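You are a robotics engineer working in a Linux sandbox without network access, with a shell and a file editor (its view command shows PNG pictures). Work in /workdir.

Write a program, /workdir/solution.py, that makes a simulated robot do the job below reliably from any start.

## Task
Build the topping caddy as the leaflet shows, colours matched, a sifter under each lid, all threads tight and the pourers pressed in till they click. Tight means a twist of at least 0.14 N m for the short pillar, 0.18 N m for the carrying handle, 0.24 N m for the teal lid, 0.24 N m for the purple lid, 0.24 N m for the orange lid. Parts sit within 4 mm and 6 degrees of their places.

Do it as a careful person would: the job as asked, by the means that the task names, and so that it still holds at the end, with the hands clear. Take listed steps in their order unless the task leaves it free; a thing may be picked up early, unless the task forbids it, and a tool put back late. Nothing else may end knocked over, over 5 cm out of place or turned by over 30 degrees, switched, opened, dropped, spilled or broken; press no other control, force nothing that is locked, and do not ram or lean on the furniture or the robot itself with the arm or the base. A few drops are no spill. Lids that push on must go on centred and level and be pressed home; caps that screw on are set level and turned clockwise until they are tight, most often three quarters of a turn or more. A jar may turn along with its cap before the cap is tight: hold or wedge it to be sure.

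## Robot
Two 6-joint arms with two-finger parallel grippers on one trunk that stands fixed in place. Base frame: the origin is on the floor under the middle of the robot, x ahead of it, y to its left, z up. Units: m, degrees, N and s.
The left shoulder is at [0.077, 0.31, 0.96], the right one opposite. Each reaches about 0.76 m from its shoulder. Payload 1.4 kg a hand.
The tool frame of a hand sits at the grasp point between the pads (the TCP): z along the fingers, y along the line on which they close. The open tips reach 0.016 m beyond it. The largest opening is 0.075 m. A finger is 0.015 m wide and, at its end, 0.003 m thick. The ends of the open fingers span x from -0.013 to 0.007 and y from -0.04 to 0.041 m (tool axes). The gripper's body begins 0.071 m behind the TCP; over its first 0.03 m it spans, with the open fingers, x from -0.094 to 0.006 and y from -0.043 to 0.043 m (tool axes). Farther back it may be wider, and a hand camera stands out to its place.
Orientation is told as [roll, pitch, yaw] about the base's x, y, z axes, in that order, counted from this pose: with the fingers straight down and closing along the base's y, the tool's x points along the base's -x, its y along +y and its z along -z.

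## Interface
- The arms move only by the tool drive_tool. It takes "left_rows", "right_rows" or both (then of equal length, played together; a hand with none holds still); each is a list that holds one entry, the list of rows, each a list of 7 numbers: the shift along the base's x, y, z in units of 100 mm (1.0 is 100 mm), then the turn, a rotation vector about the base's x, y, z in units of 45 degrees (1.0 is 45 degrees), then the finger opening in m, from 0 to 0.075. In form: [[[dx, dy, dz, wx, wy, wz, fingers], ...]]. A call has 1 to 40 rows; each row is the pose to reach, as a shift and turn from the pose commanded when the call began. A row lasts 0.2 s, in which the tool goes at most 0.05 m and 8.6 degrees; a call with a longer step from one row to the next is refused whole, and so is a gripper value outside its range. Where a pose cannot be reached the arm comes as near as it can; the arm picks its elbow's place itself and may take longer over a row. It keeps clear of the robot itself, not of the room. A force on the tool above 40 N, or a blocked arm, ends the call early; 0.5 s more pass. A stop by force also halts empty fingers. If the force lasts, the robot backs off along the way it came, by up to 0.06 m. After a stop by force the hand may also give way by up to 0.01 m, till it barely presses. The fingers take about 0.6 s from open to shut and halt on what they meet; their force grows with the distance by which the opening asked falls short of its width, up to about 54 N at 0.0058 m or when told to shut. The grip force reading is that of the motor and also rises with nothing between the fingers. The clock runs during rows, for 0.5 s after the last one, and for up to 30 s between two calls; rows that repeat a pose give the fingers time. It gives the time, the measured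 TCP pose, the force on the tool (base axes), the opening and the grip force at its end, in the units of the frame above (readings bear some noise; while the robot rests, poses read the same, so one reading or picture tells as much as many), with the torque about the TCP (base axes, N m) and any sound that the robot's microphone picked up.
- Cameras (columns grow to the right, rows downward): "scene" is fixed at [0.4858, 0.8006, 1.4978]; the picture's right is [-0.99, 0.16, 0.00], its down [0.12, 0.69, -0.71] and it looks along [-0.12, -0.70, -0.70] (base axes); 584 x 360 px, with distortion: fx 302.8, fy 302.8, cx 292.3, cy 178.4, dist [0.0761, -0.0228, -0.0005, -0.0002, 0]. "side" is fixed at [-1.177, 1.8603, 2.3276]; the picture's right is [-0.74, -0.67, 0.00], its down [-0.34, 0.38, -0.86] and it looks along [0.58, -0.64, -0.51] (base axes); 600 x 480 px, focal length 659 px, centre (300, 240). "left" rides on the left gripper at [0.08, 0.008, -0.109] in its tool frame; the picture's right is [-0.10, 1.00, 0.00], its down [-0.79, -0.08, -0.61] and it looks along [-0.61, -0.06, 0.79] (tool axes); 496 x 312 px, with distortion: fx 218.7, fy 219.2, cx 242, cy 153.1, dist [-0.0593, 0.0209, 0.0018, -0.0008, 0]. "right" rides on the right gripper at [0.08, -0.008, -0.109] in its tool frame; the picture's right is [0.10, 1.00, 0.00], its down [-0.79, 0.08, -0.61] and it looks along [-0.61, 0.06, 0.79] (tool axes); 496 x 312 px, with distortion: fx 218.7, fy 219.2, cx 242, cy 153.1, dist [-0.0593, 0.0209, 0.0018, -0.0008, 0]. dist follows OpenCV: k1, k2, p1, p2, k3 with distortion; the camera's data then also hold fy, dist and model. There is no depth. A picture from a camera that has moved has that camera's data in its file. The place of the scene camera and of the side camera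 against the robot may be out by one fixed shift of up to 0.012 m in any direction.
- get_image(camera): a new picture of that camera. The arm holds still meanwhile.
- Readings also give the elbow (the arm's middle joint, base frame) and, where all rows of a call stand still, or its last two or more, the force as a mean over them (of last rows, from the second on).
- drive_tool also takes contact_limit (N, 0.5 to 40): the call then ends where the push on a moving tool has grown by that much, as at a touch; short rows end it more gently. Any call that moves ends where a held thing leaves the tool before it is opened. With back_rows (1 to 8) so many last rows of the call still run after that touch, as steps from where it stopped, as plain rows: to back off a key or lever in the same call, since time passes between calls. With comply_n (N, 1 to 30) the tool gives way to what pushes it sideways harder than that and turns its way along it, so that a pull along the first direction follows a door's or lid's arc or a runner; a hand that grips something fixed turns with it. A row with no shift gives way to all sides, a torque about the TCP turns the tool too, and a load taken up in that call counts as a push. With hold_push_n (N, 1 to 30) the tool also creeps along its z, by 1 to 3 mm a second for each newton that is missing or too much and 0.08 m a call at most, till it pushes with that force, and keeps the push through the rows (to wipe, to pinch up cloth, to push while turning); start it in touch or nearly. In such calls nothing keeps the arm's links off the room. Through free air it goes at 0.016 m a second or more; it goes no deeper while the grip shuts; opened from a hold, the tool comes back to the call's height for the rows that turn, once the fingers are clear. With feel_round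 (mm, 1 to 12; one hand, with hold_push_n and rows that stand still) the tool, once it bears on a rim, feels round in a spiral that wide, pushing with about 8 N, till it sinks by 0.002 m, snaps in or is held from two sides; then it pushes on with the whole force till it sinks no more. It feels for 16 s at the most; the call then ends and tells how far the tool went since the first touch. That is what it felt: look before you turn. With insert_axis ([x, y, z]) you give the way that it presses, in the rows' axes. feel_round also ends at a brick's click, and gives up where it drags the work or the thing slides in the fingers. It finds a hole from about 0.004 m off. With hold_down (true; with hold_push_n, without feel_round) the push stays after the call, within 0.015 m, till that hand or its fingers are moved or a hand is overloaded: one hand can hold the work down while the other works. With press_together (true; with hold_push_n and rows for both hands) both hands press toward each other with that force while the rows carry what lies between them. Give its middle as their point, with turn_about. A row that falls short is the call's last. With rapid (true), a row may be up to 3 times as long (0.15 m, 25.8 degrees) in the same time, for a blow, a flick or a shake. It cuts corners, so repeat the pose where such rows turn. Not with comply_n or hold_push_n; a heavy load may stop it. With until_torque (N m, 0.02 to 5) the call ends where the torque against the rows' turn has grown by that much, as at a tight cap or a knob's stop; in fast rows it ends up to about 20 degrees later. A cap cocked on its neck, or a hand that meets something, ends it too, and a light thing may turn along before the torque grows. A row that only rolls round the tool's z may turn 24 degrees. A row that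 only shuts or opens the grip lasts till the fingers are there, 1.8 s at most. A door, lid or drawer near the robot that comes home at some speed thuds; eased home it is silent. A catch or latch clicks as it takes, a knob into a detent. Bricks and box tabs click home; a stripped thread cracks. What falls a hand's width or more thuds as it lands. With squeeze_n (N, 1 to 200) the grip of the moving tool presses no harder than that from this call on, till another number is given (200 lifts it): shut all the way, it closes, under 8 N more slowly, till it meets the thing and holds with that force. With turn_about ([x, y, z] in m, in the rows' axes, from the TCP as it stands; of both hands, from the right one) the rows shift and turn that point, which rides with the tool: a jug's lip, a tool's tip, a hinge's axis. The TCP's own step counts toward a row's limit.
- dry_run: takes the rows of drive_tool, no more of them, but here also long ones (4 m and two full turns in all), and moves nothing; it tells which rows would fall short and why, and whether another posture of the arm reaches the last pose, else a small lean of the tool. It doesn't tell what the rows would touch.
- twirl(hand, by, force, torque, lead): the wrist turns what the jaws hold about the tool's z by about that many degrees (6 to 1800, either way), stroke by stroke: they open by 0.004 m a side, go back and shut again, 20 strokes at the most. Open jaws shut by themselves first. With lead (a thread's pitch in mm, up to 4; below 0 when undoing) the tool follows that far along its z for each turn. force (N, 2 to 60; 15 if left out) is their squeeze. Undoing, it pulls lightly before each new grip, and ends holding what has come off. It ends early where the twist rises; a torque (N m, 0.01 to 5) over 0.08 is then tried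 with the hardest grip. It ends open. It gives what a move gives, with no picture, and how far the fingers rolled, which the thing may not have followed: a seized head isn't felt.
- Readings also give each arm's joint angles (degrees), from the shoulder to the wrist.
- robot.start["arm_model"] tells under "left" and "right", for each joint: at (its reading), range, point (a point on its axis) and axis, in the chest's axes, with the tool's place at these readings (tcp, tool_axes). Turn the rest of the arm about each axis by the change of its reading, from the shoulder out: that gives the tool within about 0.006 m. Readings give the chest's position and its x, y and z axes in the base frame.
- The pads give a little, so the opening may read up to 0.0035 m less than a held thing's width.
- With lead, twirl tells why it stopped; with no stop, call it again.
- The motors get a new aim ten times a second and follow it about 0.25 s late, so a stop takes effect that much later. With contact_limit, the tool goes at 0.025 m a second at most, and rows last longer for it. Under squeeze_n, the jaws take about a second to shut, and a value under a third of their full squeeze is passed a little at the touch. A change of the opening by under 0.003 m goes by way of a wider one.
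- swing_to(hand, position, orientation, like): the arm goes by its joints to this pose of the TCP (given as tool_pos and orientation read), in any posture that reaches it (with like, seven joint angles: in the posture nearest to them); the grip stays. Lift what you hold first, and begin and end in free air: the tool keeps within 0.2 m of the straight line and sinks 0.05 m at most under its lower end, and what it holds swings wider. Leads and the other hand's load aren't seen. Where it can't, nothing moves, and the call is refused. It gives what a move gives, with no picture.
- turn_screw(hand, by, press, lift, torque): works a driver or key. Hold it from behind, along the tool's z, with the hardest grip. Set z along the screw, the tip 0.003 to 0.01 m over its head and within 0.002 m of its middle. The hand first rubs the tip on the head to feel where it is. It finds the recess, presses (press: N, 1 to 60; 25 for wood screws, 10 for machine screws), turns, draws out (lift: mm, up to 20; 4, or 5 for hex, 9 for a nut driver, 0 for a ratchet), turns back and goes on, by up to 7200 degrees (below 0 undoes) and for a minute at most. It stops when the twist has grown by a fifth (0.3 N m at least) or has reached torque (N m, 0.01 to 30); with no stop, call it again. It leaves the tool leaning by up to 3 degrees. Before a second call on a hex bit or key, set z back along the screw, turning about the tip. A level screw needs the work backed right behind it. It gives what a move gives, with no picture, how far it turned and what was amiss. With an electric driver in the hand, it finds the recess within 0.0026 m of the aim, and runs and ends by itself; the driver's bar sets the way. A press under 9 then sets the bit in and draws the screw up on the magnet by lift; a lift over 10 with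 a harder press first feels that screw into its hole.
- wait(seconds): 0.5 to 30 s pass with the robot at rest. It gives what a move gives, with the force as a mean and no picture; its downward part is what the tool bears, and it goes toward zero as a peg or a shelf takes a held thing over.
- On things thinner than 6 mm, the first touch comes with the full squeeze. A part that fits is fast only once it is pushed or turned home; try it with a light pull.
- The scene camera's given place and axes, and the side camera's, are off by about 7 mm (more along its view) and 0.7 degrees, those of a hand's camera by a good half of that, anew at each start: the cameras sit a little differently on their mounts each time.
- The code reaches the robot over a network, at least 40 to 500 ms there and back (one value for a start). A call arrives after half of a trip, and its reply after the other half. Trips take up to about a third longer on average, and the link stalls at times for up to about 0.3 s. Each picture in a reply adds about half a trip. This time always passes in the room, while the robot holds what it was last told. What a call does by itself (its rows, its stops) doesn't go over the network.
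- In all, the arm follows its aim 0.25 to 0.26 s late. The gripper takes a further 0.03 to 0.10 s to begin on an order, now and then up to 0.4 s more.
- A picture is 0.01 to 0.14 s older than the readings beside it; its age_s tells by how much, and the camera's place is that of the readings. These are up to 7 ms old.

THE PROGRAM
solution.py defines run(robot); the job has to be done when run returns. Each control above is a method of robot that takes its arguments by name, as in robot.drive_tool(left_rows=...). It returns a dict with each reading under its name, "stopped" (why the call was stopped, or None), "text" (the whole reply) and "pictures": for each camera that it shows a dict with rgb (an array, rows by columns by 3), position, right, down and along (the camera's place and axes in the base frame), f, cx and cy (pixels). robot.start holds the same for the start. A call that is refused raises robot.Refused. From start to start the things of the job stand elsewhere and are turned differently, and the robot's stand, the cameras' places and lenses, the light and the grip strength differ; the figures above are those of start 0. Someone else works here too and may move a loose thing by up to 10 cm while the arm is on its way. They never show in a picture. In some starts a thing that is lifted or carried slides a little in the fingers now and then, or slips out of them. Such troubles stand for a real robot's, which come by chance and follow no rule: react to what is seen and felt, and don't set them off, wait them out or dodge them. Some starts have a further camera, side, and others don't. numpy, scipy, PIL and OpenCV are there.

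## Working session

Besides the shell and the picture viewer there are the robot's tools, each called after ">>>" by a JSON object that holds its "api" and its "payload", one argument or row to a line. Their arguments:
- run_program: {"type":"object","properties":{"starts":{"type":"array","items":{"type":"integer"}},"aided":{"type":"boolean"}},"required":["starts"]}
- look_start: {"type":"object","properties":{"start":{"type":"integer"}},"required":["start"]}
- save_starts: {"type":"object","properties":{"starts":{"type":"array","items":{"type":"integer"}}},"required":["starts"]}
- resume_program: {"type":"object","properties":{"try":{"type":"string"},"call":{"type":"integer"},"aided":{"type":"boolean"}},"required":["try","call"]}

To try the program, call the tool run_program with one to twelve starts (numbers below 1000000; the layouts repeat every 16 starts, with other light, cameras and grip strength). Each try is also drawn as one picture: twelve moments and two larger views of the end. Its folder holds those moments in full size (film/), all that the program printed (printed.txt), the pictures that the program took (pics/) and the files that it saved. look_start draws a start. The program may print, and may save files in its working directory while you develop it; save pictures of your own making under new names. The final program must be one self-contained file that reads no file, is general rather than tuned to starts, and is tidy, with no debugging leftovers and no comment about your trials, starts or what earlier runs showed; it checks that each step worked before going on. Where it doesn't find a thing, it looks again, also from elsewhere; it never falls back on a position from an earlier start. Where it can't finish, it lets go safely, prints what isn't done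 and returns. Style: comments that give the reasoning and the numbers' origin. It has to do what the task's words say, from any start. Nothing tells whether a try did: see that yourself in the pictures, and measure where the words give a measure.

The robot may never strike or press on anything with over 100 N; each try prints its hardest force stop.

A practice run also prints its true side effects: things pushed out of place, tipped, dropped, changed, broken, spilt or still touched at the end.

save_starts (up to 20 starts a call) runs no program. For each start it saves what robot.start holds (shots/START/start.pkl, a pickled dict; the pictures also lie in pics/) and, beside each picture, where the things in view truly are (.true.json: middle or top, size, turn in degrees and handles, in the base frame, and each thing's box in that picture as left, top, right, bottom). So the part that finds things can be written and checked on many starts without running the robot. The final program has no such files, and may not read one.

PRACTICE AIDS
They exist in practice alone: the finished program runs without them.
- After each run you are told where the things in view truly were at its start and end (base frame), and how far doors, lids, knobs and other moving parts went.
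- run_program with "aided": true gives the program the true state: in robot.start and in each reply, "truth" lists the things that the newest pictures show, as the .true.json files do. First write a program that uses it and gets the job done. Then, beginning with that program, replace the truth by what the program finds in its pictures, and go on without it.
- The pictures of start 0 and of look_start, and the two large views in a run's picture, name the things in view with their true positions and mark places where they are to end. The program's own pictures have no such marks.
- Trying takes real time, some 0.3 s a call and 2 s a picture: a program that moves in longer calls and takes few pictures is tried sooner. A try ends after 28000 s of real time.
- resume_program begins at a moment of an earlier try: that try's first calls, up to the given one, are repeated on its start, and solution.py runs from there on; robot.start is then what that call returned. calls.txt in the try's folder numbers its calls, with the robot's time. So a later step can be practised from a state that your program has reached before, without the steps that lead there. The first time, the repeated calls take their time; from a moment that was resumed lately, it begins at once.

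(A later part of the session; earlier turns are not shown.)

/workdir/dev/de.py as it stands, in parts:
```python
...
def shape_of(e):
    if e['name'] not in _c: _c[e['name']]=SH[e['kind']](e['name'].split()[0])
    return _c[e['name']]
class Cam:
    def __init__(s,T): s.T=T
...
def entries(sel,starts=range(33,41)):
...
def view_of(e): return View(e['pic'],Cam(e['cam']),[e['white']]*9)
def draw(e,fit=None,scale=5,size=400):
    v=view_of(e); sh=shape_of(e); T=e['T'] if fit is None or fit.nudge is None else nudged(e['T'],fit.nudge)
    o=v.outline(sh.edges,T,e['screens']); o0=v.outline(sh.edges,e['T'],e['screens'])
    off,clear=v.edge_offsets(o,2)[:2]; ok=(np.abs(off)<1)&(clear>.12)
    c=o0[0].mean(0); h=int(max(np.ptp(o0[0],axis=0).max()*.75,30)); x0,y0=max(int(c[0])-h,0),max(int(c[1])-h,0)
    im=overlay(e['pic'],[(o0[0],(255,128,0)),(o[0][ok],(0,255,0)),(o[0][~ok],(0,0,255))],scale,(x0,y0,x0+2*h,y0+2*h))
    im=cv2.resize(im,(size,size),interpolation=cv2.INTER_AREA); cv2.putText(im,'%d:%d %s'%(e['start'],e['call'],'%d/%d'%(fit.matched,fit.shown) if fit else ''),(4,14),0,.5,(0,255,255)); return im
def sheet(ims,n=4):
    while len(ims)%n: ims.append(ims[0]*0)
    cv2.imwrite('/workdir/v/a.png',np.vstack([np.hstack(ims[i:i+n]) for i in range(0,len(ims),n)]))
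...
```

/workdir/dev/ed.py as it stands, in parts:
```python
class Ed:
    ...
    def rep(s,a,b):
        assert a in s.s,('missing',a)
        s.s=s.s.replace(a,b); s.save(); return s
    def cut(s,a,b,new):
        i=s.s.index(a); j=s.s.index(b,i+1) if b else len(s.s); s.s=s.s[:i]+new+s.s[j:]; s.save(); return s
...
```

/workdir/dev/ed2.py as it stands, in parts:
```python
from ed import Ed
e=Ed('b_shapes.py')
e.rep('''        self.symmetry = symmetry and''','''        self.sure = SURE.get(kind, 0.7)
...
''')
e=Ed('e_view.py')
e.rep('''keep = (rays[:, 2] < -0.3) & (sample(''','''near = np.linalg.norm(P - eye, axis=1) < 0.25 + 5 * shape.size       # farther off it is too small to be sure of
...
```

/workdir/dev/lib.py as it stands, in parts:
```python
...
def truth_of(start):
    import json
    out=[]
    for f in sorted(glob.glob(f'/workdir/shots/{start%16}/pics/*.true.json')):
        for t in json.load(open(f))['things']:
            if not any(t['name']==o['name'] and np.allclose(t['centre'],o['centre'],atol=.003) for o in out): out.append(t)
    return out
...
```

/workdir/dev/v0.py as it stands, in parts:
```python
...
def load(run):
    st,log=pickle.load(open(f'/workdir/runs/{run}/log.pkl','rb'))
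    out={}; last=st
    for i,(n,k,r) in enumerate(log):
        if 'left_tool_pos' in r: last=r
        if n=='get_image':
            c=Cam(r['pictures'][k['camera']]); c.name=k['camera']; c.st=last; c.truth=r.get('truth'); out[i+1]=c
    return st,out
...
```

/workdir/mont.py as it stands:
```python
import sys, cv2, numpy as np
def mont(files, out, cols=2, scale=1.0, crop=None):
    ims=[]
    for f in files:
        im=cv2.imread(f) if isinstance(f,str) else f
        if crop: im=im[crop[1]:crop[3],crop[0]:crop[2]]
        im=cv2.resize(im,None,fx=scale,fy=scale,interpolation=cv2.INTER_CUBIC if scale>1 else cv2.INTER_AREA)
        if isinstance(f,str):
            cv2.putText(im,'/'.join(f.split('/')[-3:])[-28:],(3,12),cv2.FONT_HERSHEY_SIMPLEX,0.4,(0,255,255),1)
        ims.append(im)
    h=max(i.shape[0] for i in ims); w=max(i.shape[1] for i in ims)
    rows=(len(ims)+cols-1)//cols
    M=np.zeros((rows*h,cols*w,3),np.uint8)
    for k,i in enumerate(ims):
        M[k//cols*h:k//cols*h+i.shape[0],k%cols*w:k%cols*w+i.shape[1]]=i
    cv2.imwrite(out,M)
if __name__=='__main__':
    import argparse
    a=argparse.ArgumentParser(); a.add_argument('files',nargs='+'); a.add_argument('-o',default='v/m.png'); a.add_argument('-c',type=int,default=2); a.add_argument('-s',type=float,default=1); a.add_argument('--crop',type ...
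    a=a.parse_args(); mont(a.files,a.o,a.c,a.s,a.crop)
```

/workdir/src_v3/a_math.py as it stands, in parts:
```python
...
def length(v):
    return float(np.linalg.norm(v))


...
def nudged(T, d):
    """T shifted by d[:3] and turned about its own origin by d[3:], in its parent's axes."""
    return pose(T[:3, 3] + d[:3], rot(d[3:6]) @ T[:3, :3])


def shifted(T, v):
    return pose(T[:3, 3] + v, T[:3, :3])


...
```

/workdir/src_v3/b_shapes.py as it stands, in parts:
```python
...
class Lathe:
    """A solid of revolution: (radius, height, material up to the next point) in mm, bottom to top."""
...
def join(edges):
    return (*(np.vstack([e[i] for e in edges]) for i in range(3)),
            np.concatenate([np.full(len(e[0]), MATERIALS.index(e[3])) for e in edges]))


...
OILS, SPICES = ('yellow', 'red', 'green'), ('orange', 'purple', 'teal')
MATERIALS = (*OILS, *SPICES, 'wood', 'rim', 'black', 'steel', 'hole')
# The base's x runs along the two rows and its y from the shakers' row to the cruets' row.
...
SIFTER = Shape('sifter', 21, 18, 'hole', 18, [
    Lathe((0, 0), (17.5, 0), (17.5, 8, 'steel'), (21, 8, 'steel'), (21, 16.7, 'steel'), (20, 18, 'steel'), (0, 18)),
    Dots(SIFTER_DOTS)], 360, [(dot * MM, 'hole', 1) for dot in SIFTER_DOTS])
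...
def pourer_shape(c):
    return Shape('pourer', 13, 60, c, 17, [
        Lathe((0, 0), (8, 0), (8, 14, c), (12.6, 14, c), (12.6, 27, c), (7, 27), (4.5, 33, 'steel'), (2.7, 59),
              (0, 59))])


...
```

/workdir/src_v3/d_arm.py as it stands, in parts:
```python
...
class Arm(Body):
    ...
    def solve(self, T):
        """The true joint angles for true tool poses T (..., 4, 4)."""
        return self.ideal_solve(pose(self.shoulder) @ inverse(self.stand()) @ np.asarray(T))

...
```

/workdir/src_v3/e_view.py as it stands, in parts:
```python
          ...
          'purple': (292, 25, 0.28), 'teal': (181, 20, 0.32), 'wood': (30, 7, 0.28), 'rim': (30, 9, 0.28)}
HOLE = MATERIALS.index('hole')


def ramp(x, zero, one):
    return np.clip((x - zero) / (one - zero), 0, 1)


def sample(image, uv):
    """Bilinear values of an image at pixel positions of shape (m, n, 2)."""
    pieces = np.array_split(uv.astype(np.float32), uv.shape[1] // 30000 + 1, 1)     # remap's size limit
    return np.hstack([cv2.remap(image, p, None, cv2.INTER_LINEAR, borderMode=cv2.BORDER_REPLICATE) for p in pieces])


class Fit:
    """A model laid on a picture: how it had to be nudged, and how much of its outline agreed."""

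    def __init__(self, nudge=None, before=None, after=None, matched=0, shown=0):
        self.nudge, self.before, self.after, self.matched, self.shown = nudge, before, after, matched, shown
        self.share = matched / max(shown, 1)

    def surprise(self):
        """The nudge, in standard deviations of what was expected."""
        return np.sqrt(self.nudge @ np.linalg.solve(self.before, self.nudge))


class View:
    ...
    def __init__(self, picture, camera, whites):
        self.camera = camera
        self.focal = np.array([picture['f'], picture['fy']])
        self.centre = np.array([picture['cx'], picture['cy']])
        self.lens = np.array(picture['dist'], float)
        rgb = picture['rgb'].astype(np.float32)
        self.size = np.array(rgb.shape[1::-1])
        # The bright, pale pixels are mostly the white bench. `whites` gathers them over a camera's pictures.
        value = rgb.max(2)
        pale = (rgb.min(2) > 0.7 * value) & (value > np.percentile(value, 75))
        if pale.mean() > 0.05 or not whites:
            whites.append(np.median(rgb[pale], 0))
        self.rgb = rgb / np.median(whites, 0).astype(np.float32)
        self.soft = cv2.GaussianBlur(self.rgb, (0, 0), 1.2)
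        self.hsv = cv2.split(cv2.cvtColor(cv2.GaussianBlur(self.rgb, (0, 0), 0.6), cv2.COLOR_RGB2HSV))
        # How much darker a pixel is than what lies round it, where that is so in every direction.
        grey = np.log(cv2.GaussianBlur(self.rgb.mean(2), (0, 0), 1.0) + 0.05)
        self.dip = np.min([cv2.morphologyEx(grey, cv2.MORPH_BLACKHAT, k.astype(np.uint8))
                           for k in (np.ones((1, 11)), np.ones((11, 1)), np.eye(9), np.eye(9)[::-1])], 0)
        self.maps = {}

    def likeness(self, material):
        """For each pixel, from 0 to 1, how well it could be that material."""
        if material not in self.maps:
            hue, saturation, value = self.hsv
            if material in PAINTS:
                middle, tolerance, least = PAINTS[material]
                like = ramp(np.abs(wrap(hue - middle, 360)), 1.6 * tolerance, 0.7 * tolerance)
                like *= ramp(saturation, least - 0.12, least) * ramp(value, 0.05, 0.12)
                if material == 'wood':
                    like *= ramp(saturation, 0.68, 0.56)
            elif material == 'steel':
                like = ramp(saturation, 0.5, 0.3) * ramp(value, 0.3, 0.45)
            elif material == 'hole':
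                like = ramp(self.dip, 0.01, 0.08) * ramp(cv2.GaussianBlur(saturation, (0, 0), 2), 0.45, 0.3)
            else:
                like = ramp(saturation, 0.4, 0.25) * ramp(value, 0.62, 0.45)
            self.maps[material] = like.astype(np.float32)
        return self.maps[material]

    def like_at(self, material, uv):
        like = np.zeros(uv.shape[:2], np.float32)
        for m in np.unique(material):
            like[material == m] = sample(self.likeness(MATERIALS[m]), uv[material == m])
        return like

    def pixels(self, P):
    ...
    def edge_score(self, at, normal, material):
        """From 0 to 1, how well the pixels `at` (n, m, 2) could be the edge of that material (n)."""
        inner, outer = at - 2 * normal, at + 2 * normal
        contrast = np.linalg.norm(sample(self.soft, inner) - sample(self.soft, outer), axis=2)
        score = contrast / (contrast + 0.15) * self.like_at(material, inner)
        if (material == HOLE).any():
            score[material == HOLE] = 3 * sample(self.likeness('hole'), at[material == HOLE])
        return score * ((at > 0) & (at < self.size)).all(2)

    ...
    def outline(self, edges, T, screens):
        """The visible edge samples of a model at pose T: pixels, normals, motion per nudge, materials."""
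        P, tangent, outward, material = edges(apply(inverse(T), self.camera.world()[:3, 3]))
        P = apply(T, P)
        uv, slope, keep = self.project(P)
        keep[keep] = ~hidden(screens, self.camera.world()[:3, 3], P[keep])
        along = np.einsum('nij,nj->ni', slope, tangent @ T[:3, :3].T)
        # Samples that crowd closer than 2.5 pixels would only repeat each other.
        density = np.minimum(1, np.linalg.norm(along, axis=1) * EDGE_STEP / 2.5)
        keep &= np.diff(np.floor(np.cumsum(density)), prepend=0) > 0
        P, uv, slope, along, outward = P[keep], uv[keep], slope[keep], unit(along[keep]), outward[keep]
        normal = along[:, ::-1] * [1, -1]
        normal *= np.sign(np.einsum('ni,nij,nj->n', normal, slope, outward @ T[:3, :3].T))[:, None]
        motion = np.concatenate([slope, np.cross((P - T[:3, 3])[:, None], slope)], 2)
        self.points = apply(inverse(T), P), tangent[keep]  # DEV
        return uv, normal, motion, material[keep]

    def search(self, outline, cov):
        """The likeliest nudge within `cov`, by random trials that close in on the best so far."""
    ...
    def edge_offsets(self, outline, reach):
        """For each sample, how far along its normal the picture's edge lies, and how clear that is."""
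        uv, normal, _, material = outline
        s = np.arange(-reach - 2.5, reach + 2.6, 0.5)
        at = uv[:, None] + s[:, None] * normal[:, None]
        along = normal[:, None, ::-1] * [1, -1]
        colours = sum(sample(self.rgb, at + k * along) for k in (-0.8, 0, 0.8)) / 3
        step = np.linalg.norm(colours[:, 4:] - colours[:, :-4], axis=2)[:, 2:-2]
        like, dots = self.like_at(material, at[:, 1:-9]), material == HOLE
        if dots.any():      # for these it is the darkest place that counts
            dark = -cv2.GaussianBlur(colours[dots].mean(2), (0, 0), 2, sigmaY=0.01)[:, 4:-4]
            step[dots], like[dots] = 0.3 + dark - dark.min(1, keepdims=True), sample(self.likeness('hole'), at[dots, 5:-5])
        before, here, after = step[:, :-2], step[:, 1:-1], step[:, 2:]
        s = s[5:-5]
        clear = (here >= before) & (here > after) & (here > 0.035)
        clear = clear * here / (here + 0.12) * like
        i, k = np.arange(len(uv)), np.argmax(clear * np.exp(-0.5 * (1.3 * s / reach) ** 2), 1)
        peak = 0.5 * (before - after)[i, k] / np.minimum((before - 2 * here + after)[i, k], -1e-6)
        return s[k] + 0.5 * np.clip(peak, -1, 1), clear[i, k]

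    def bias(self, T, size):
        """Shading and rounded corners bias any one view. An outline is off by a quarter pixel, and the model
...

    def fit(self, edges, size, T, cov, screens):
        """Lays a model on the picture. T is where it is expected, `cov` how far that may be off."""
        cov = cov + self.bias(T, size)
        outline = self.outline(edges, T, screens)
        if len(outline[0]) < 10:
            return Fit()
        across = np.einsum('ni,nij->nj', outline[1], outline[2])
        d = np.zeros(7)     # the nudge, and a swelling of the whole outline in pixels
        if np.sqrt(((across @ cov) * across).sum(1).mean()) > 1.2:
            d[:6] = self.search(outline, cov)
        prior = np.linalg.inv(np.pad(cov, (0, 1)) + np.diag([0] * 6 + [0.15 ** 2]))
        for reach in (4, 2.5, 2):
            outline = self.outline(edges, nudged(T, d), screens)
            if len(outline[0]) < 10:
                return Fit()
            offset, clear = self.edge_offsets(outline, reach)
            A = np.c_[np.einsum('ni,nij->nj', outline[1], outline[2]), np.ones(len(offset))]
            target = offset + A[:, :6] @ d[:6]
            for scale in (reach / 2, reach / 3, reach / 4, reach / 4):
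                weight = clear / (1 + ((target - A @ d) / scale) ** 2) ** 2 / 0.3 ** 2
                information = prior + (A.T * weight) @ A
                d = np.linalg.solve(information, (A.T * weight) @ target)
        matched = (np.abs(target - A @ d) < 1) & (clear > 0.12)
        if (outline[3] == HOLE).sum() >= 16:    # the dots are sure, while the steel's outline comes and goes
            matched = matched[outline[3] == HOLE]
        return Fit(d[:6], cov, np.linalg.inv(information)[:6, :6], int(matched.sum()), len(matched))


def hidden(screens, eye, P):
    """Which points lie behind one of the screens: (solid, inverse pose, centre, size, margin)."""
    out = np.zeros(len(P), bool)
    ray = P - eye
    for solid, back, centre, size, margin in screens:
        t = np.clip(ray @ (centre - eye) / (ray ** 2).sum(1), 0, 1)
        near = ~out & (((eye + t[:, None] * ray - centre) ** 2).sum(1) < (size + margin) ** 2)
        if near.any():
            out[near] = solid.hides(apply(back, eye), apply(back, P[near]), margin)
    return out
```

View /workdir/v/a.png

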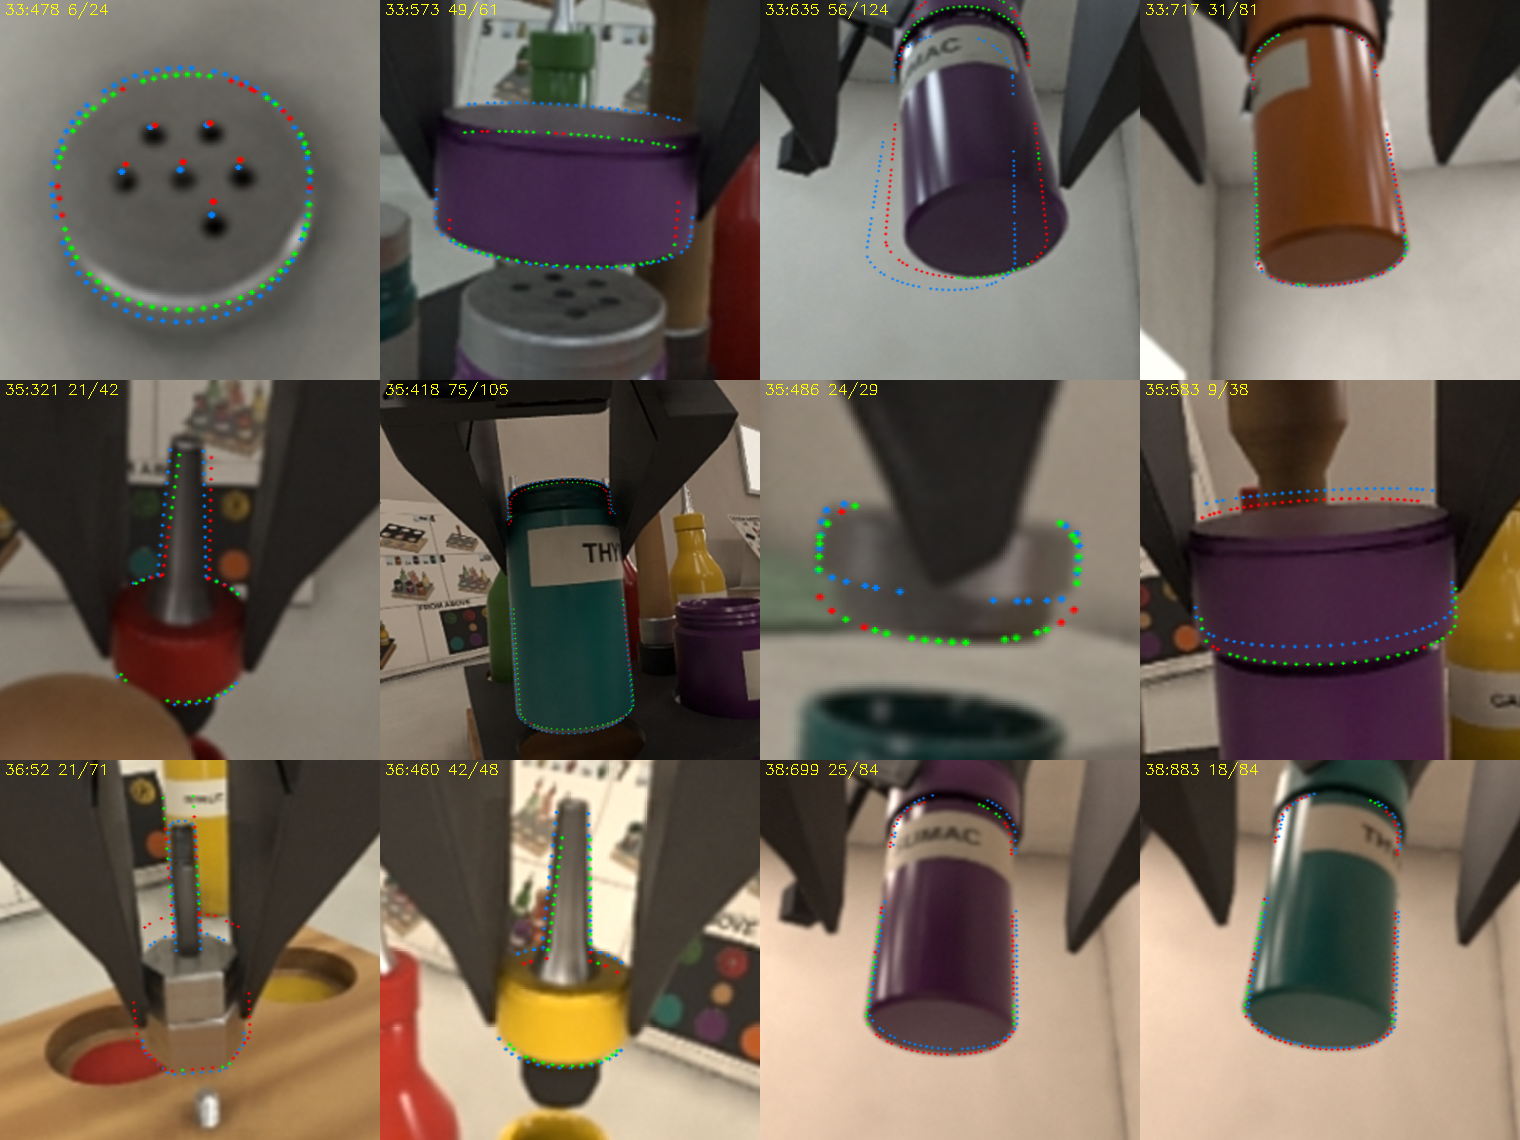

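```bash
cd /workdir/dev; cat > ed10.py <<'E'
from ed import Ed
e=Ed('e_view.py')
e.rep('''HOLE = MATERIALS.index('hole')
''','''HOLE, DULL = MATERIALS.index('hole'), MATERIALS.index('dull')
GLOSS = 0.6     # how well a grey pixel passes for a paint, and any pixel for steel, where the part is expected
''')
e.rep('''    def __init__(self, nudge=None, before=None, after=None, matched=0, shown=0):
        self.nudge, self.before, self.after, self.matched, self.shown = nudge, before, after, matched, shown
        self.share = matched / max(shown, 1)
''','''    def __init__(self, nudge=None, before=None, after=None, matched=0, shown=0, tint=0.0):
        self.nudge, self.before, self.after, self.matched, self.shown = nudge, before, after, matched, shown
        self.share = matched / max(shown, 1)
        self.tint = tint        # the share that agreed in its colour too
''')
e.rep('''        self.maps = {}
''','''        self.maps = {}
        self.lenient = False    # whether gloss and mirroring may hide a part's colour
''')
e.rep('''            elif material == 'hole':''','''            elif material == 'dull':
                like = np.zeros_like(hue)
            elif material == 'hole':''')
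e.rep('''    def like_at(self, material, uv):
        like = np.zeros(uv.shape[:2], np.float32)
        for m in np.unique(material):
            like[material == m] = sample(self.likeness(MATERIALS[m]), uv[material == m])
        return like
''','''    def like_at(self, material, uv, lenient):
        like = np.zeros(uv.shape[:2], np.float32)
        for m in np.unique(material):
            name, at = MATERIALS[m], uv[material == m]
            gloss = 1 if name in ('steel', 'dull') else ramp(sample(self.hsv[1], at), 0.5, 0.3) if name in OILS + SPICES else 0
            like[material == m] = np.maximum(sample(self.likeness(name), at), lenient * GLOSS * gloss)
        return like
''')
e.rep("self.like_at(material, inner)","self.like_at(material, inner, self.lenient)")
e.rep("self.like_at(material, at[:, 1:-9])","self.like_at(material, at[:, 1:-9], self.lenient)")
e.rep('''        keep[keep] = ~hidden(screens, self.camera''','''        keep &= self.lenient | (material != DULL)
        keep[keep] = ~hidden(screens, self.camera''')
e.cut('    def fit(self, edges','\n\ndef hidden','''    def fit(self, edges, size, T, cov, screens):
        """Lays a model on the picture. T is where it is expected, `cov` how far that may be off."""
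        cov = cov + self.bias(T, size)
        outline = self.outline(edges, T, screens)
        if len(outline[0]) < 10:
            return Fit()
        across = np.einsum('ni,nij->nj', outline[1], outline[2])
        starts = [np.zeros(6)]
        if np.sqrt(((across @ cov) * across).sum(1).mean()) > 1.2:
            starts = starts * self.lenient + [self.search(outline, cov)]
        fits = [self.refine(edges, T, cov, screens, start) for start in starts]
        return max(fits, key=lambda fit: fit.share - 0.015 * fit.surprise() ** 2 if fit.shown else -np.inf)

    def refine(self, edges, T, cov, screens, start):
        """Draws the model, nudged by `start`, to the nearest edges in the picture."""
        d = np.r_[start, 0]     # the nudge, and a swelling of the whole outline in pixels
        prior = np.linalg.inv(np.pad(cov, (0, 1)) + np.diag([0] * 6 + [0.15 ** 2]))
        for reach in (4, 2.5, 2):
            uv, normal, motion, material = outline = self.outline(edges, nudged(T, d), screens)
            if len(uv) < 10:
                return Fit()
            offset, clear = self.edge_offsets(outline, reach)
            dots = material == HOLE     # these are sure, while the steel's outline comes and goes
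            A = np.c_[np.einsum('ni,nij->nj', normal, motion), np.ones(len(uv))]
            target = offset + A[:, :6] @ d[:6]
            for scale in (reach / 2, reach / 3, reach / 4, reach / 4):
                weight = clear / (1 + ((target - A @ d) / scale) ** 2) ** 2 / 0.3 ** 2 * np.where(dots | (dots.sum() < 16), 1, DOTW)
                information = prior + (A.T * weight) @ A
                d = np.linalg.solve(information, (A.T * weight) @ target)
        matched = (np.abs(target - A @ d) < 1) & (clear > 0.12)
        tinted = matched & (self.like_at(material, (uv - 4 * normal)[:, None], False)[:, 0] > 0.3)
        if dots.sum() >= 16:
            matched = tinted = matched[dots]
        return Fit(d[:6], cov, np.linalg.inv(information)[:6, :6], int(matched.sum()), len(matched), tinted.mean())
''')
e.rep("GLOSS = 0.6","DOTW=.3\nGLOSS = 0.6")
b=Ed('b_shapes.py')
b.rep("'steel', 'hole')","'steel', 'hole', 'dull')")
b.rep("Lathe((0, 0), (17.5, 0), (17.5, 8, 'steel')","Lathe((0, 0, 'dull'), (17.5, 0, 'dull'), (17.5, 8, 'steel')")
b.rep("Lathe((0, 0), (8, 0), (8, 14, c)","Lathe((0, 0, 'dull'), (8, 0, 'dull'), (8, 14, c)")
E
PYTHONPATH=. python3 ed10.py
cat > de2.py <<'E'
from de import *
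from collections import defaultdict
import sys
G=defaultdict(list); rng=np.random.default_rng(0); cnt=Counter()
def key(e): return e['kind'],'own' if e['held']==e['side'] else 'watch' if e['held'] else 'seated' if e['seated'] else 'free'
kinds=sys.argv[1].split(','); R=[]
for a in sys.argv[2:]: exec(a,lib.__dict__)
def sel(e): return e['kind'] in kinds and e['fit'][1]>=15 and (e['held'] or e['call']%3==0 or e['fit'][0]/e['fit'][1]<.5) and e['start']!=40
last=None
for e in entries(sel):
    sh=shape_of(e)
    if last!=(e['start'],e['call']): v=view_of(e); last=(e['start'],e['call'])
    v.lenient=True; f=v.fit(sh.edges,sh.size,e['T'],e['cov'],e['screens'])
    if f.shown<15: continue
    a=rng.uniform(0,7); T=shifted(e['T'],rng.uniform(.015,.06)*np.array([np.cos(a),np.sin(a),0])); g=v.fit(sh.edges,sh.size,T,e['cov'],e['screens'])
    if g.shown<15 or g.surprise()>5: g=Fit()
    G[key(e)].append((f.share,f.tint,f.surprise(),e['fit'][0]/e['fit'][1],e['fit'][2],g.share,g.tint)); R.append((e['start'],e['call'],e['name'],key(e),f.share,f.tint,f.surprise(),f.shown,g.share,g.tint,g.shown))
pickle.dump(R,open(f'/workdir/v/R_{kinds[0]}.pkl','wb'))
for k in sorted(G):
    a=np.array(G[k]); p=lambda i,q:np.percentile(a[:,i],q).round(2)
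    print('%-18s'%' '.join(k),'%3d'%len(a),'share',p(0,[3,10,25,50]),'old',p(3,[3,10,25,50]),'tint',p(1,[3,10,50]),'s',p(2,[50,90,98]).round(1),'old',p(4,[50,90,98]).round(1),'false',p(5,[90,98,100]),p(6,[90,98,100]))
E
python3 de2.py pillar,sifter,pourer,handle,base & python3 de2.py lid,shaker,cruet,plate > /tmp/o2; wait; cat /tmp/o2
```

```text
base free          129 share [0.29 0.58 0.85 0.93] old [0.28 0.56 0.84 0.93] tint [0.27 0.55 0.91] s [1.1 2.4 4.3] old [1.1 3.1 6.1] false [0.39 0.85 0.97] [0.37 0.82 0.96]
handle free         20 share [0.55 0.66 0.85 0.94] old [0.44 0.53 0.82 0.94] tint [0.41 0.56 0.94] s [0.8 3.6 4.1] old [0.6 3.4 3.7] false [0.36 0.8  1.  ] [0.34 0.76 1.  ]
handle own           5 share [0.84 0.86 0.89 0.91] old [0.8  0.8  0.82 0.87] tint [0.8  0.81 0.87] s [2.  2.2 2.3] old [2.  2.3 2.4] false [0.11 0.11 0.11] [0.07 0.08 0.08]
handle seated       80 share [0.77 0.83 0.88 0.92] old [0.72 0.77 0.86 0.9 ] tint [0.73 0.77 0.9 ] s [1.  1.7 2.2] old [0.9 1.7 2.3] false [0.36 0.52 0.83] [0.28 0.5  0.83]
handle watch         5 share [0.87 0.89 0.93 0.95] old [0.87 0.89 0.93 0.95] tint [0.87 0.89 0.95] s [1.4 3.  3. ] old [1.4 3.  3. ] false [0.33 0.34 0.35] [0.25 0.29 0.3 ]
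pillar free         28 share [0.36 0.53 0.67 0.79] old [0.72 0.75 0.79 0.85] tint [0.36 0.48 0.79] s [1.5 2.6 2.8] old [1.7 3.2 4.6] false [0.46 0.52 0.53] [0.46 0.52 0.53]
pillar own          30 share [0.65 0.71 0.78 0.84] old [0.35 0.4  0.47 0.57] tint [0.46 0.48 0.58] s [1.2 2.  2.7] old [2.5 5.6 6.6] false [0.57 0.83 0.83] [0.41 0.78 0.78]
pillar seated       51 share [0.68 0.74 0.77 0.85] old [0.29 0.33 0.44 0.55] tint [0.22 0.28 0.52] s [1.2 1.8 2. ] old [2.  4.2 4.8] false [0.57 0.78 0.93] [0.42 0.69 0.87]
pillar watch         6 share [0.83 0.85 0.89 0.94] old [0.65 0.69 0.8  0.94] tint [0.83 0.85 0.94] s [1.6 2.2 2.4] old [1.4 2.2 2.4] false [0.47 0.49 0.5 ] [0.42 0.48 0.5 ]
pourer free        118 share [0.75 0.82 0.89 0.95] old [0.74 0.83 0.87 0.92] tint [0.62 0.75 0.89] s [0.8 2.  2.5] old [0.7 1.6 2.2] false [0.46 0.58 0.67] [0.28 0.44 0.64]
pourer own          17 share [0.69 0.85 0.9  0.92] old [0.41 0.48 0.51 0.6 ] tint [0.36 0.38 0.61] s [1.6 2.5 2.8] old [2.1 3.1 3.3] false [0.56 0.61 0.64] [0.26 0.36 0.37]
pourer seated       84 share [0.69 0.79 0.88 0.94] old [0.75 0.78 0.83 0.9 ] tint [0.64 0.76 0.92] s [1.2 2.1 2.7] old [1.1 1.8 2.1] false [0.5  0.72 0.91] [0.32 0.61 0.91]
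sifter free         86 share [0.4  0.65 0.84 1.  ] old [0.   0.23 0.68 0.92] tint [0.39 0.52 1.  ] s [1.2 2.7 3.8] old [1.4 3.4 4.8] false [0.5  0.68 0.83] [0.43 0.55 0.83]
sifter own          20 share [1. 1. 1. 1.] old [1. 1. 1. 1.] tint [1. 1. 1.] s [0.6 1.1 1.4] old [0.5 0.9 1.1] false [0.48 0.62 0.62] [0.44 0.53 0.58]
sifter seated       72 share [0.41 0.73 0.95 1.  ] old [0.4  0.69 0.86 1.  ] tint [0.39 0.63 1.  ] s [0.8 1.3 1.8] old [0.9 2.  3. ] false [0.59 0.77 0.84] [0.43 0.77 0.84]
sifter watch        16 share [0.76 0.8  0.83 0.88] old [0.61 0.64 0.77 0.83] tint [0.37 0.38 0.44] s [0.9 1.4 2.4] old [1.1 4.5 5.3] false [0.58 0.66 0.68] [0.4  0.41 0.42]
cruet free         102 share [0.8  0.85 0.89 0.96] old [0.72 0.81 0.88 0.93] tint [0.69 0.81 0.92] s [1.  2.  2.8] old [0.8 1.8 2.1] false [0.5  0.71 0.95] [0.24 0.43 0.74]
cruet own           24 share [0.84 0.87 0.88 0.91] old [0.82 0.86 0.88 0.89] tint [0.83 0.85 0.88] s [1.5 2.5 2.8] old [1.4 2.5 2.8] false [0.39 0.41 0.41] [0.32 0.35 0.36]
cruet seated       163 share [0.67 0.78 0.84 0.91] old [0.53 0.71 0.81 0.89] tint [0.48 0.63 0.85] s [1.  1.9 2.5] old [1.  1.9 2.5] false [0.51 0.62 0.81] [0.28 0.49 0.75]
cruet watch         10 share [0.79 0.8  0.87 0.93] old [0.71 0.71 0.82 0.85] tint [0.68 0.69 0.85] s [1.5 2.9 3.5] old [1.6 2.8 3.4] false [0.53 0.57 0.58] [0.26 0.29 0.29]
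lid free           143 share [0.78 0.92 0.95 0.98] old [0.19 0.4  0.59 0.92] tint [0.16 0.39 0.94] s [1.  2.  2.6] old [0.8 1.4 2.1] false [0.49 0.6  0.68] [0.22 0.35 0.64]
lid own             36 share [0.87 0.89 0.91 0.93] old [0.25 0.48 0.56 0.7 ] tint [0.52 0.53 0.61] s [1.2 2.3 2.8] old [1.6 4.  5.2] false [0.6  0.84 0.9 ] [0.2  0.4  0.49]
lid seated          42 share [0.84 0.87 0.88 0.93] old [0.62 0.68 0.77 0.88] tint [0.6  0.65 0.89] s [1.5 2.7 3.7] old [1.3 2.6 3.4] false [0.41 0.57 0.8 ] [0.19 0.3  0.45]
lid watch           34 share [0.79 0.85 0.87 0.9 ] old [0.42 0.61 0.68 0.79] tint [0.44 0.49 0.73] s [1.1 2.5 2.8] old [1.2 2.5 2.8] false [0.5  0.69 0.8 ] [0.24 0.47 0.8 ]
plate free          14 share [0.93 0.98 0.99 1.  ] old [0.93 0.98 0.99 1.  ] tint [0.78 0.9  0.99] s [0.8 1.4 1.7] old [0.8 1.4 1.7] false [0.25 0.43 0.49] [0.23 0.39 0.44]
plate own            5 share [0.86 0.86 0.86 0.89] old [0.86 0.86 0.86 0.89] tint [0.84 0.84 0.88] s [0.9 2.  2.2] old [0.9 2.  2.2] false [0.13 0.13 0.13] [0.11 0.12 0.12]
plate seated        77 share [0.75 0.8  0.85 0.89] old [0.75 0.8  0.85 0.89] tint [0.75 0.77 0.87] s [1.2 1.9 2.3] old [1.2 1.9 2.3] false [0.27 0.5  0.54] [0.25 0.48 0.54]
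shaker free         62 share [0.79 0.84 0.89 0.93] old [0.71 0.76 0.82 0.89] tint [0.65 0.78 0.89] s [1.  1.8 2.4] old [1.  1.8 2.5] false [0.56 0.7  0.76] [0.27 0.63 0.76]
shaker own          46 share [0.65 0.7  0.76 0.85] old [0.6  0.68 0.72 0.78] tint [0.61 0.67 0.79] s [1.8 2.7 3.3] old [2.  2.9 3.9] false [0.46 0.52 0.53] [0.28 0.39 0.5 ]
shaker seated      110 share [0.47 0.64 0.76 0.84] old [0.28 0.33 0.48 0.67] tint [0.15 0.23 0.71] s [1.2 2.1 2.8] old [1.3 2.2 3.2] false [0.47 0.62 0.77] [0.24 0.46 0.65]
shaker watch        40 share [0.76 0.82 0.88 0.95] old [0.27 0.32 0.47 0.57] tint [0.32 0.33 0.5 ] s [1.6 2.6 4.1] old [1.9 4.  6.3] false [0.39 0.47 0.48] [0.22 0.35 0.46]
```

```bash
cd /workdir/dev; python3 - <<'E'
from de import *
R=pickle.load(open('/workdir/v/R_pillar.pkl','rb'))+pickle.load(open('/workdir/v/R_lid.pkl','rb'))
W=[]
for k,n in ((('pillar','free'),4),(('sifter','free'),4),(('sifter','seated'),2),(('shaker','seated'),2)):
    r=sorted([x for x in R if x[3]==k],key=lambda x:x[4]); W+=[x[:3] for x in r[:2*n:2]]
ims=[]
for e in entries(lambda e:(e['start'],e['call'],e['name']) in W):
    v=view_of(e); v.lenient=True; sh=shape_of(e); f=v.fit(sh.edges,sh.size,e['T'],e['cov'],e['screens']); ims.append(draw(e,f,6,380)); print(e['start'],e['call'],e['name'],e['fit'][:3],f.surprise(),(f.nudge/U).round(1))
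sheet(ims[:12])
E
```

```text
33 6 pillar (34, 39, np.float64(0.5526881538044136)) 0.5526881538044136 [-3.7  7.2  6.  -0.4  0.3 -0.1]
34 33 pillar (63, 79, np.float64(5.333838075886756)) 1.4851102735897062 [-0.8  2.6  2.1  1.1 -0.3 -0.1]
35 21 pillar (39, 43, np.float64(3.9593894222195405)) 3.9593894222195405 [-5.7 -5.   7.4  1.5 -1.4 -0.8]
35 21 pillar (38, 42, np.float64(2.0948602006291064)) 2.0948602006291064 [-2.4 -1.6  2.5  1.2  0.5 -1.4]
35 262 sifter 1 (6, 19, np.float64(3.9602546926120454)) 0.5509468254308378 [ 2.3 -5.8  3.8 -1.3  0.2 -0.7]
36 606 sifter 2 (4, 24, np.float64(1.2907362236867976)) 0.35891429840570893 [-0.3  0.5  0.2  0.2 -1.1  0. ]
37 15 sifter 1 (24, 24, np.float64(1.1844834797533266)) 1.159641665077814 [-2.5 -9.3  7.2 -2.7  1.6  0.4]
37 15 sifter 1 (24, 24, np.float64(0.9210291175367343)) 0.9478913639835057 [-2.4 -8.2  6.4 -2.7  1.1  0.3]
37 162 sifter 1 (13, 21, np.float64(2.1988240319207897)) 1.0892855741613925 [ 3.8  7.3 -2.6  1.2 -1.2 -0.1]
38 626 purple shaker (4, 21, np.float64(1.3286976286694876)) 0.9439556529780017 [-1.6 -2.2  5.5  0.  -0.2  0. ]
39 69 sifter 2 (16, 24, np.float64(1.491493946281963)) 1.1744737561448735 [ 2.6 -6.8  2.5 -0.3 -3.4  0.4]
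39 556 purple shaker (5, 17, np.float64(0.9209181686342303)) 0.8151552008792081 [-1.2 -2.1  4.7  0.1 -0.1  0. ]
39 565 sifter 1 (9, 24, np.float64(1.3484065600284572)) 1.2454371521884815 [ 0.8  4.  -0.8  1.7 -0.9 -1.1]
```

View /workdir/v/a.png

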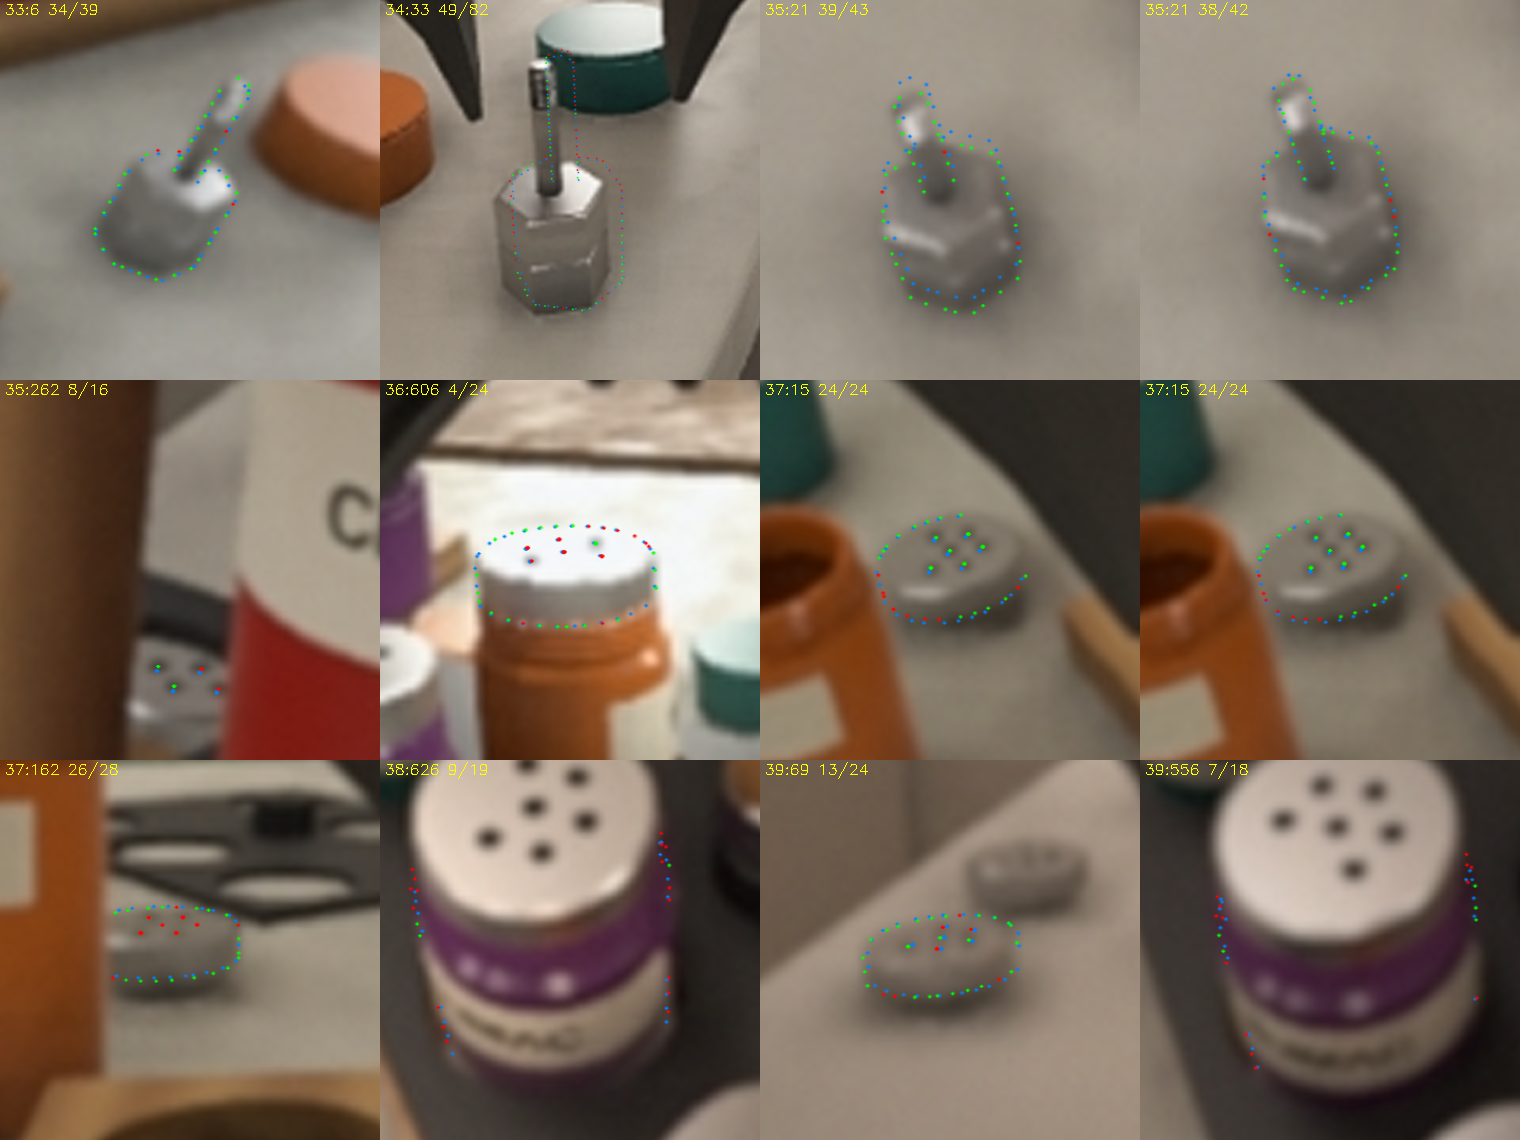

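```bash
cd /workdir/dev; python3 - <<'E'
from lib import *
import os
for d in sorted(glob.glob('/workdir/runs/0[23]*/log.pkl')):
    st,log=pickle.load(open(d,'rb'))
    if not st.get('truth'): continue
    last={}
    for i,(n,k,r) in enumerate(log):
        if 'left_tool_pos' not in r: continue
        tips=np.array([r['left_tool_pos'],r['right_tool_pos']])
        for t in r.get('truth') or []:
            if t['name']=='sifter insert': continue
            c=np.array(t['centre']); o=last.get(t['name'])
            near=np.linalg.norm(tips-c,axis=1).min()
            if o is not None and length(c-o[0])>.012 and c[2]<.83 and abs(c[2]-o[0][2])<.004 and (near>.06 and o[1]>.06): print(d.split('/')[3],i+1,o[2]+1,t['name'],o[0],c,'near %.2f %.2f'%(o[1],near),r['time_s'])
            last[t['name']]=(c,near,i)
E
```

```text
024_start0 3 2 caddy base [0.486 0.058 0.757] [0.469 0.074 0.757] near 0.08 0.06 1056.0
024_start0 11 10 caddy base [0.443 0.025 0.778] [0.426 0.004 0.776] near 0.09 0.09 1076.0
024_start0 11 10 guard plate [0.45  0.019 0.821] [0.433 0.    0.819] near 0.07 0.07 1076.0
024_start0 14 13 caddy base [ 0.366 -0.053  0.758] [ 0.35  -0.077  0.756] near 0.09 0.09 1081.1
024_start0 14 13 guard plate [ 0.367 -0.053  0.802] [ 0.349 -0.078  0.8  ] near 0.06 0.06 1081.1
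024_start0 15 14 caddy base [ 0.35  -0.077  0.756] [ 0.331 -0.099  0.756] near 0.09 0.09 1082.8
024_start0 15 14 guard plate [ 0.349 -0.078  0.8  ] [ 0.33 -0.1   0.8 ] near 0.06 0.06 1082.8
024_start0 15 14 teal lid [ 0.349 -0.194  0.751] [ 0.352 -0.214  0.751] near 0.09 0.09 1082.8
024_start0 16 15 caddy base [ 0.331 -0.099  0.756] [ 0.311 -0.116  0.756] near 0.09 0.09 1084.5
024_start0 16 15 guard plate [ 0.33 -0.1   0.8 ] [ 0.31  -0.116  0.8  ] near 0.06 0.06 1084.5
```

```bash
cd /workdir/dev; python3 - <<'E'
from lib import *
for d in sorted(glob.glob('/workdir/runs/0[23]*/log.pkl')):
    st,log=pickle.load(open(d,'rb'))
    if not st.get('truth') or st['time_s']>0: continue
    s=int(d.split('start')[1].split('/')[0]); ref=truth_of(s); out={}
    for i,r in enumerate([st]+[x[2] for x in log[:60]]):
        for t in r.get('truth') or []:
            c=[o for o in ref if o['name']==t['name']]
            if not c: continue
            dd=min(length(np.array(o['centre'])-t['centre']) for o in c)
            if dd>.004 and t['name'] not in out and (i<45 and t['centre'][2]<.79): out[t['name']]=(i,round(dd*1e3))
    print(d.split('/')[3],len(log),out)
E
python3 - <<'E'
import pickle
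st,log=pickle.load(open('/workdir/runs/034_start34/log.pkl','rb'))
for i,(n,k,r) in enumerate(log[:45]):
    print(i+1,n[:3],[(t['centre'],t['yaw']) for t in r.get('truth') or [] if 'pillar' in t['name']],end='; ')
E
```

```text
028_start17 69 {}
028_start18 29 {}
028_start19 61 {}
028_start20 82 {}
028_start21 84 {}
028_start22 32 {}
028_start23 42 {}
028_start24 67 {}
028_start25 56 {}
028_start26 82 {}
028_start27 25 {}
028_start28 47 {}
029_start32 334 {}
029_start33 115 {}
031_start0 14 {}
032_start0 32 {}
034_start33 851 {}
034_start34 202 {}
034_start35 749 {}
034_start36 884 {}
034_start37 283 {}
034_start38 923 {}
034_start39 1167 {}
034_start40 78 {}
1 dri [([0.331, -0.119, 0.768], -54.0)]; 2 dri [([0.331, -0.119, 0.768], -54.0)]; 3 dri [([0.331, -0.119, 0.768], -54.0)]; 4 get [([0.331, -0.119, 0.768], -54.0)]; 5 dri [([0.331, -0.119, 0.768], -54.0)]; 6 get [([0.331, -0.119, 0.768], -54.0)]; 7 dri [([0.331, -0.119, 0.768], -54.0)]; 8 get [([0.331, -0.119, 0.768], -54.0)]; 9 dri [([0.331, -0.119, 0.768], -54.0)]; 10 get [([0.331, -0.119, 0.768], -54.0)]; 11 dri [([0.331, -0.119, 0.768], -54.0)]; 12 get [([0.331, -0.119, 0.768], -54.0)]; 13 dri [([0.331, -0.119, 0.768], -54.0)]; 14 dri [([0.331, -0.119, 0.768], -54.0)]; 15 get [([0.331, -0.119, 0.768], -54.0)]; 16 dri [([0.331, -0.119, 0.768], -54.0)]; 17 get [([0.331, -0.119, 0.768], -54.0)]; 18 dri [([0.331, -0.119, 0.768], -54.0)]; 19 get [([0.331, -0.119, 0.768], -54.0)]; 20 dri [([0.331, -0.119, 0.768], -54.0)]; 21 get [([0.331, -0.119, 0.768], -54.0)]; 22 dri [([0.331, -0.119, 0.768], -54.0)]; 23 get [([0.331, -0.119, 0.768], -54.0)]; 24 dri [([0.331, -0.119, 0.768], -54.0)]; 25 get [([0.331, -0.119, 0.768], -54.0)]; 26 dri [([0.331, -0.119, 0.768], -54.0)]; 27 dri [([0.331, -0.119, 0.768], -54.0)]; 28 get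 [([0.331, -0.119, 0.768], -54.0)]; 29 dri [([0.331, -0.119, 0.768], -54.0)]; 30 get [([0.331, -0.119, 0.768], -54.0)]; 31 dri [([0.331, -0.119, 0.768], -54.0)]; 32 dri [([0.331, -0.119, 0.768], -54.0)]; 33 get [([0.331, -0.119, 0.768], -54.0)]; 34 dri [([0.331, -0.119, 0.768], -54.0)]; 35 dri [([0.331, -0.119, 0.768], -54.0)]; 36 dri [([0.331, -0.119, 0.768], -54.0)]; 37 dri [([0.331, -0.119, 0.768], -54.0)]; 38 get [([0.331, -0.119, 0.768], -54.0)]; 39 dri [([0.331, -0.119, 0.768], -54.0)]; 40 dri [([0.331, -0.119, 0.768], -54.0)]; 41 get [([0.331, -0.119, 0.768], -54.0)]; 42 dri [([0.331, -0.119, 0.768], -54.0)]; 43 dri [([0.331, -0.119, 0.768], -54.0)]; 44 get [([0.331, -0.119, 0.768], -54.0)]; 45 dri [([0.331, -0.119, 0.768], -54.0)]; 
```

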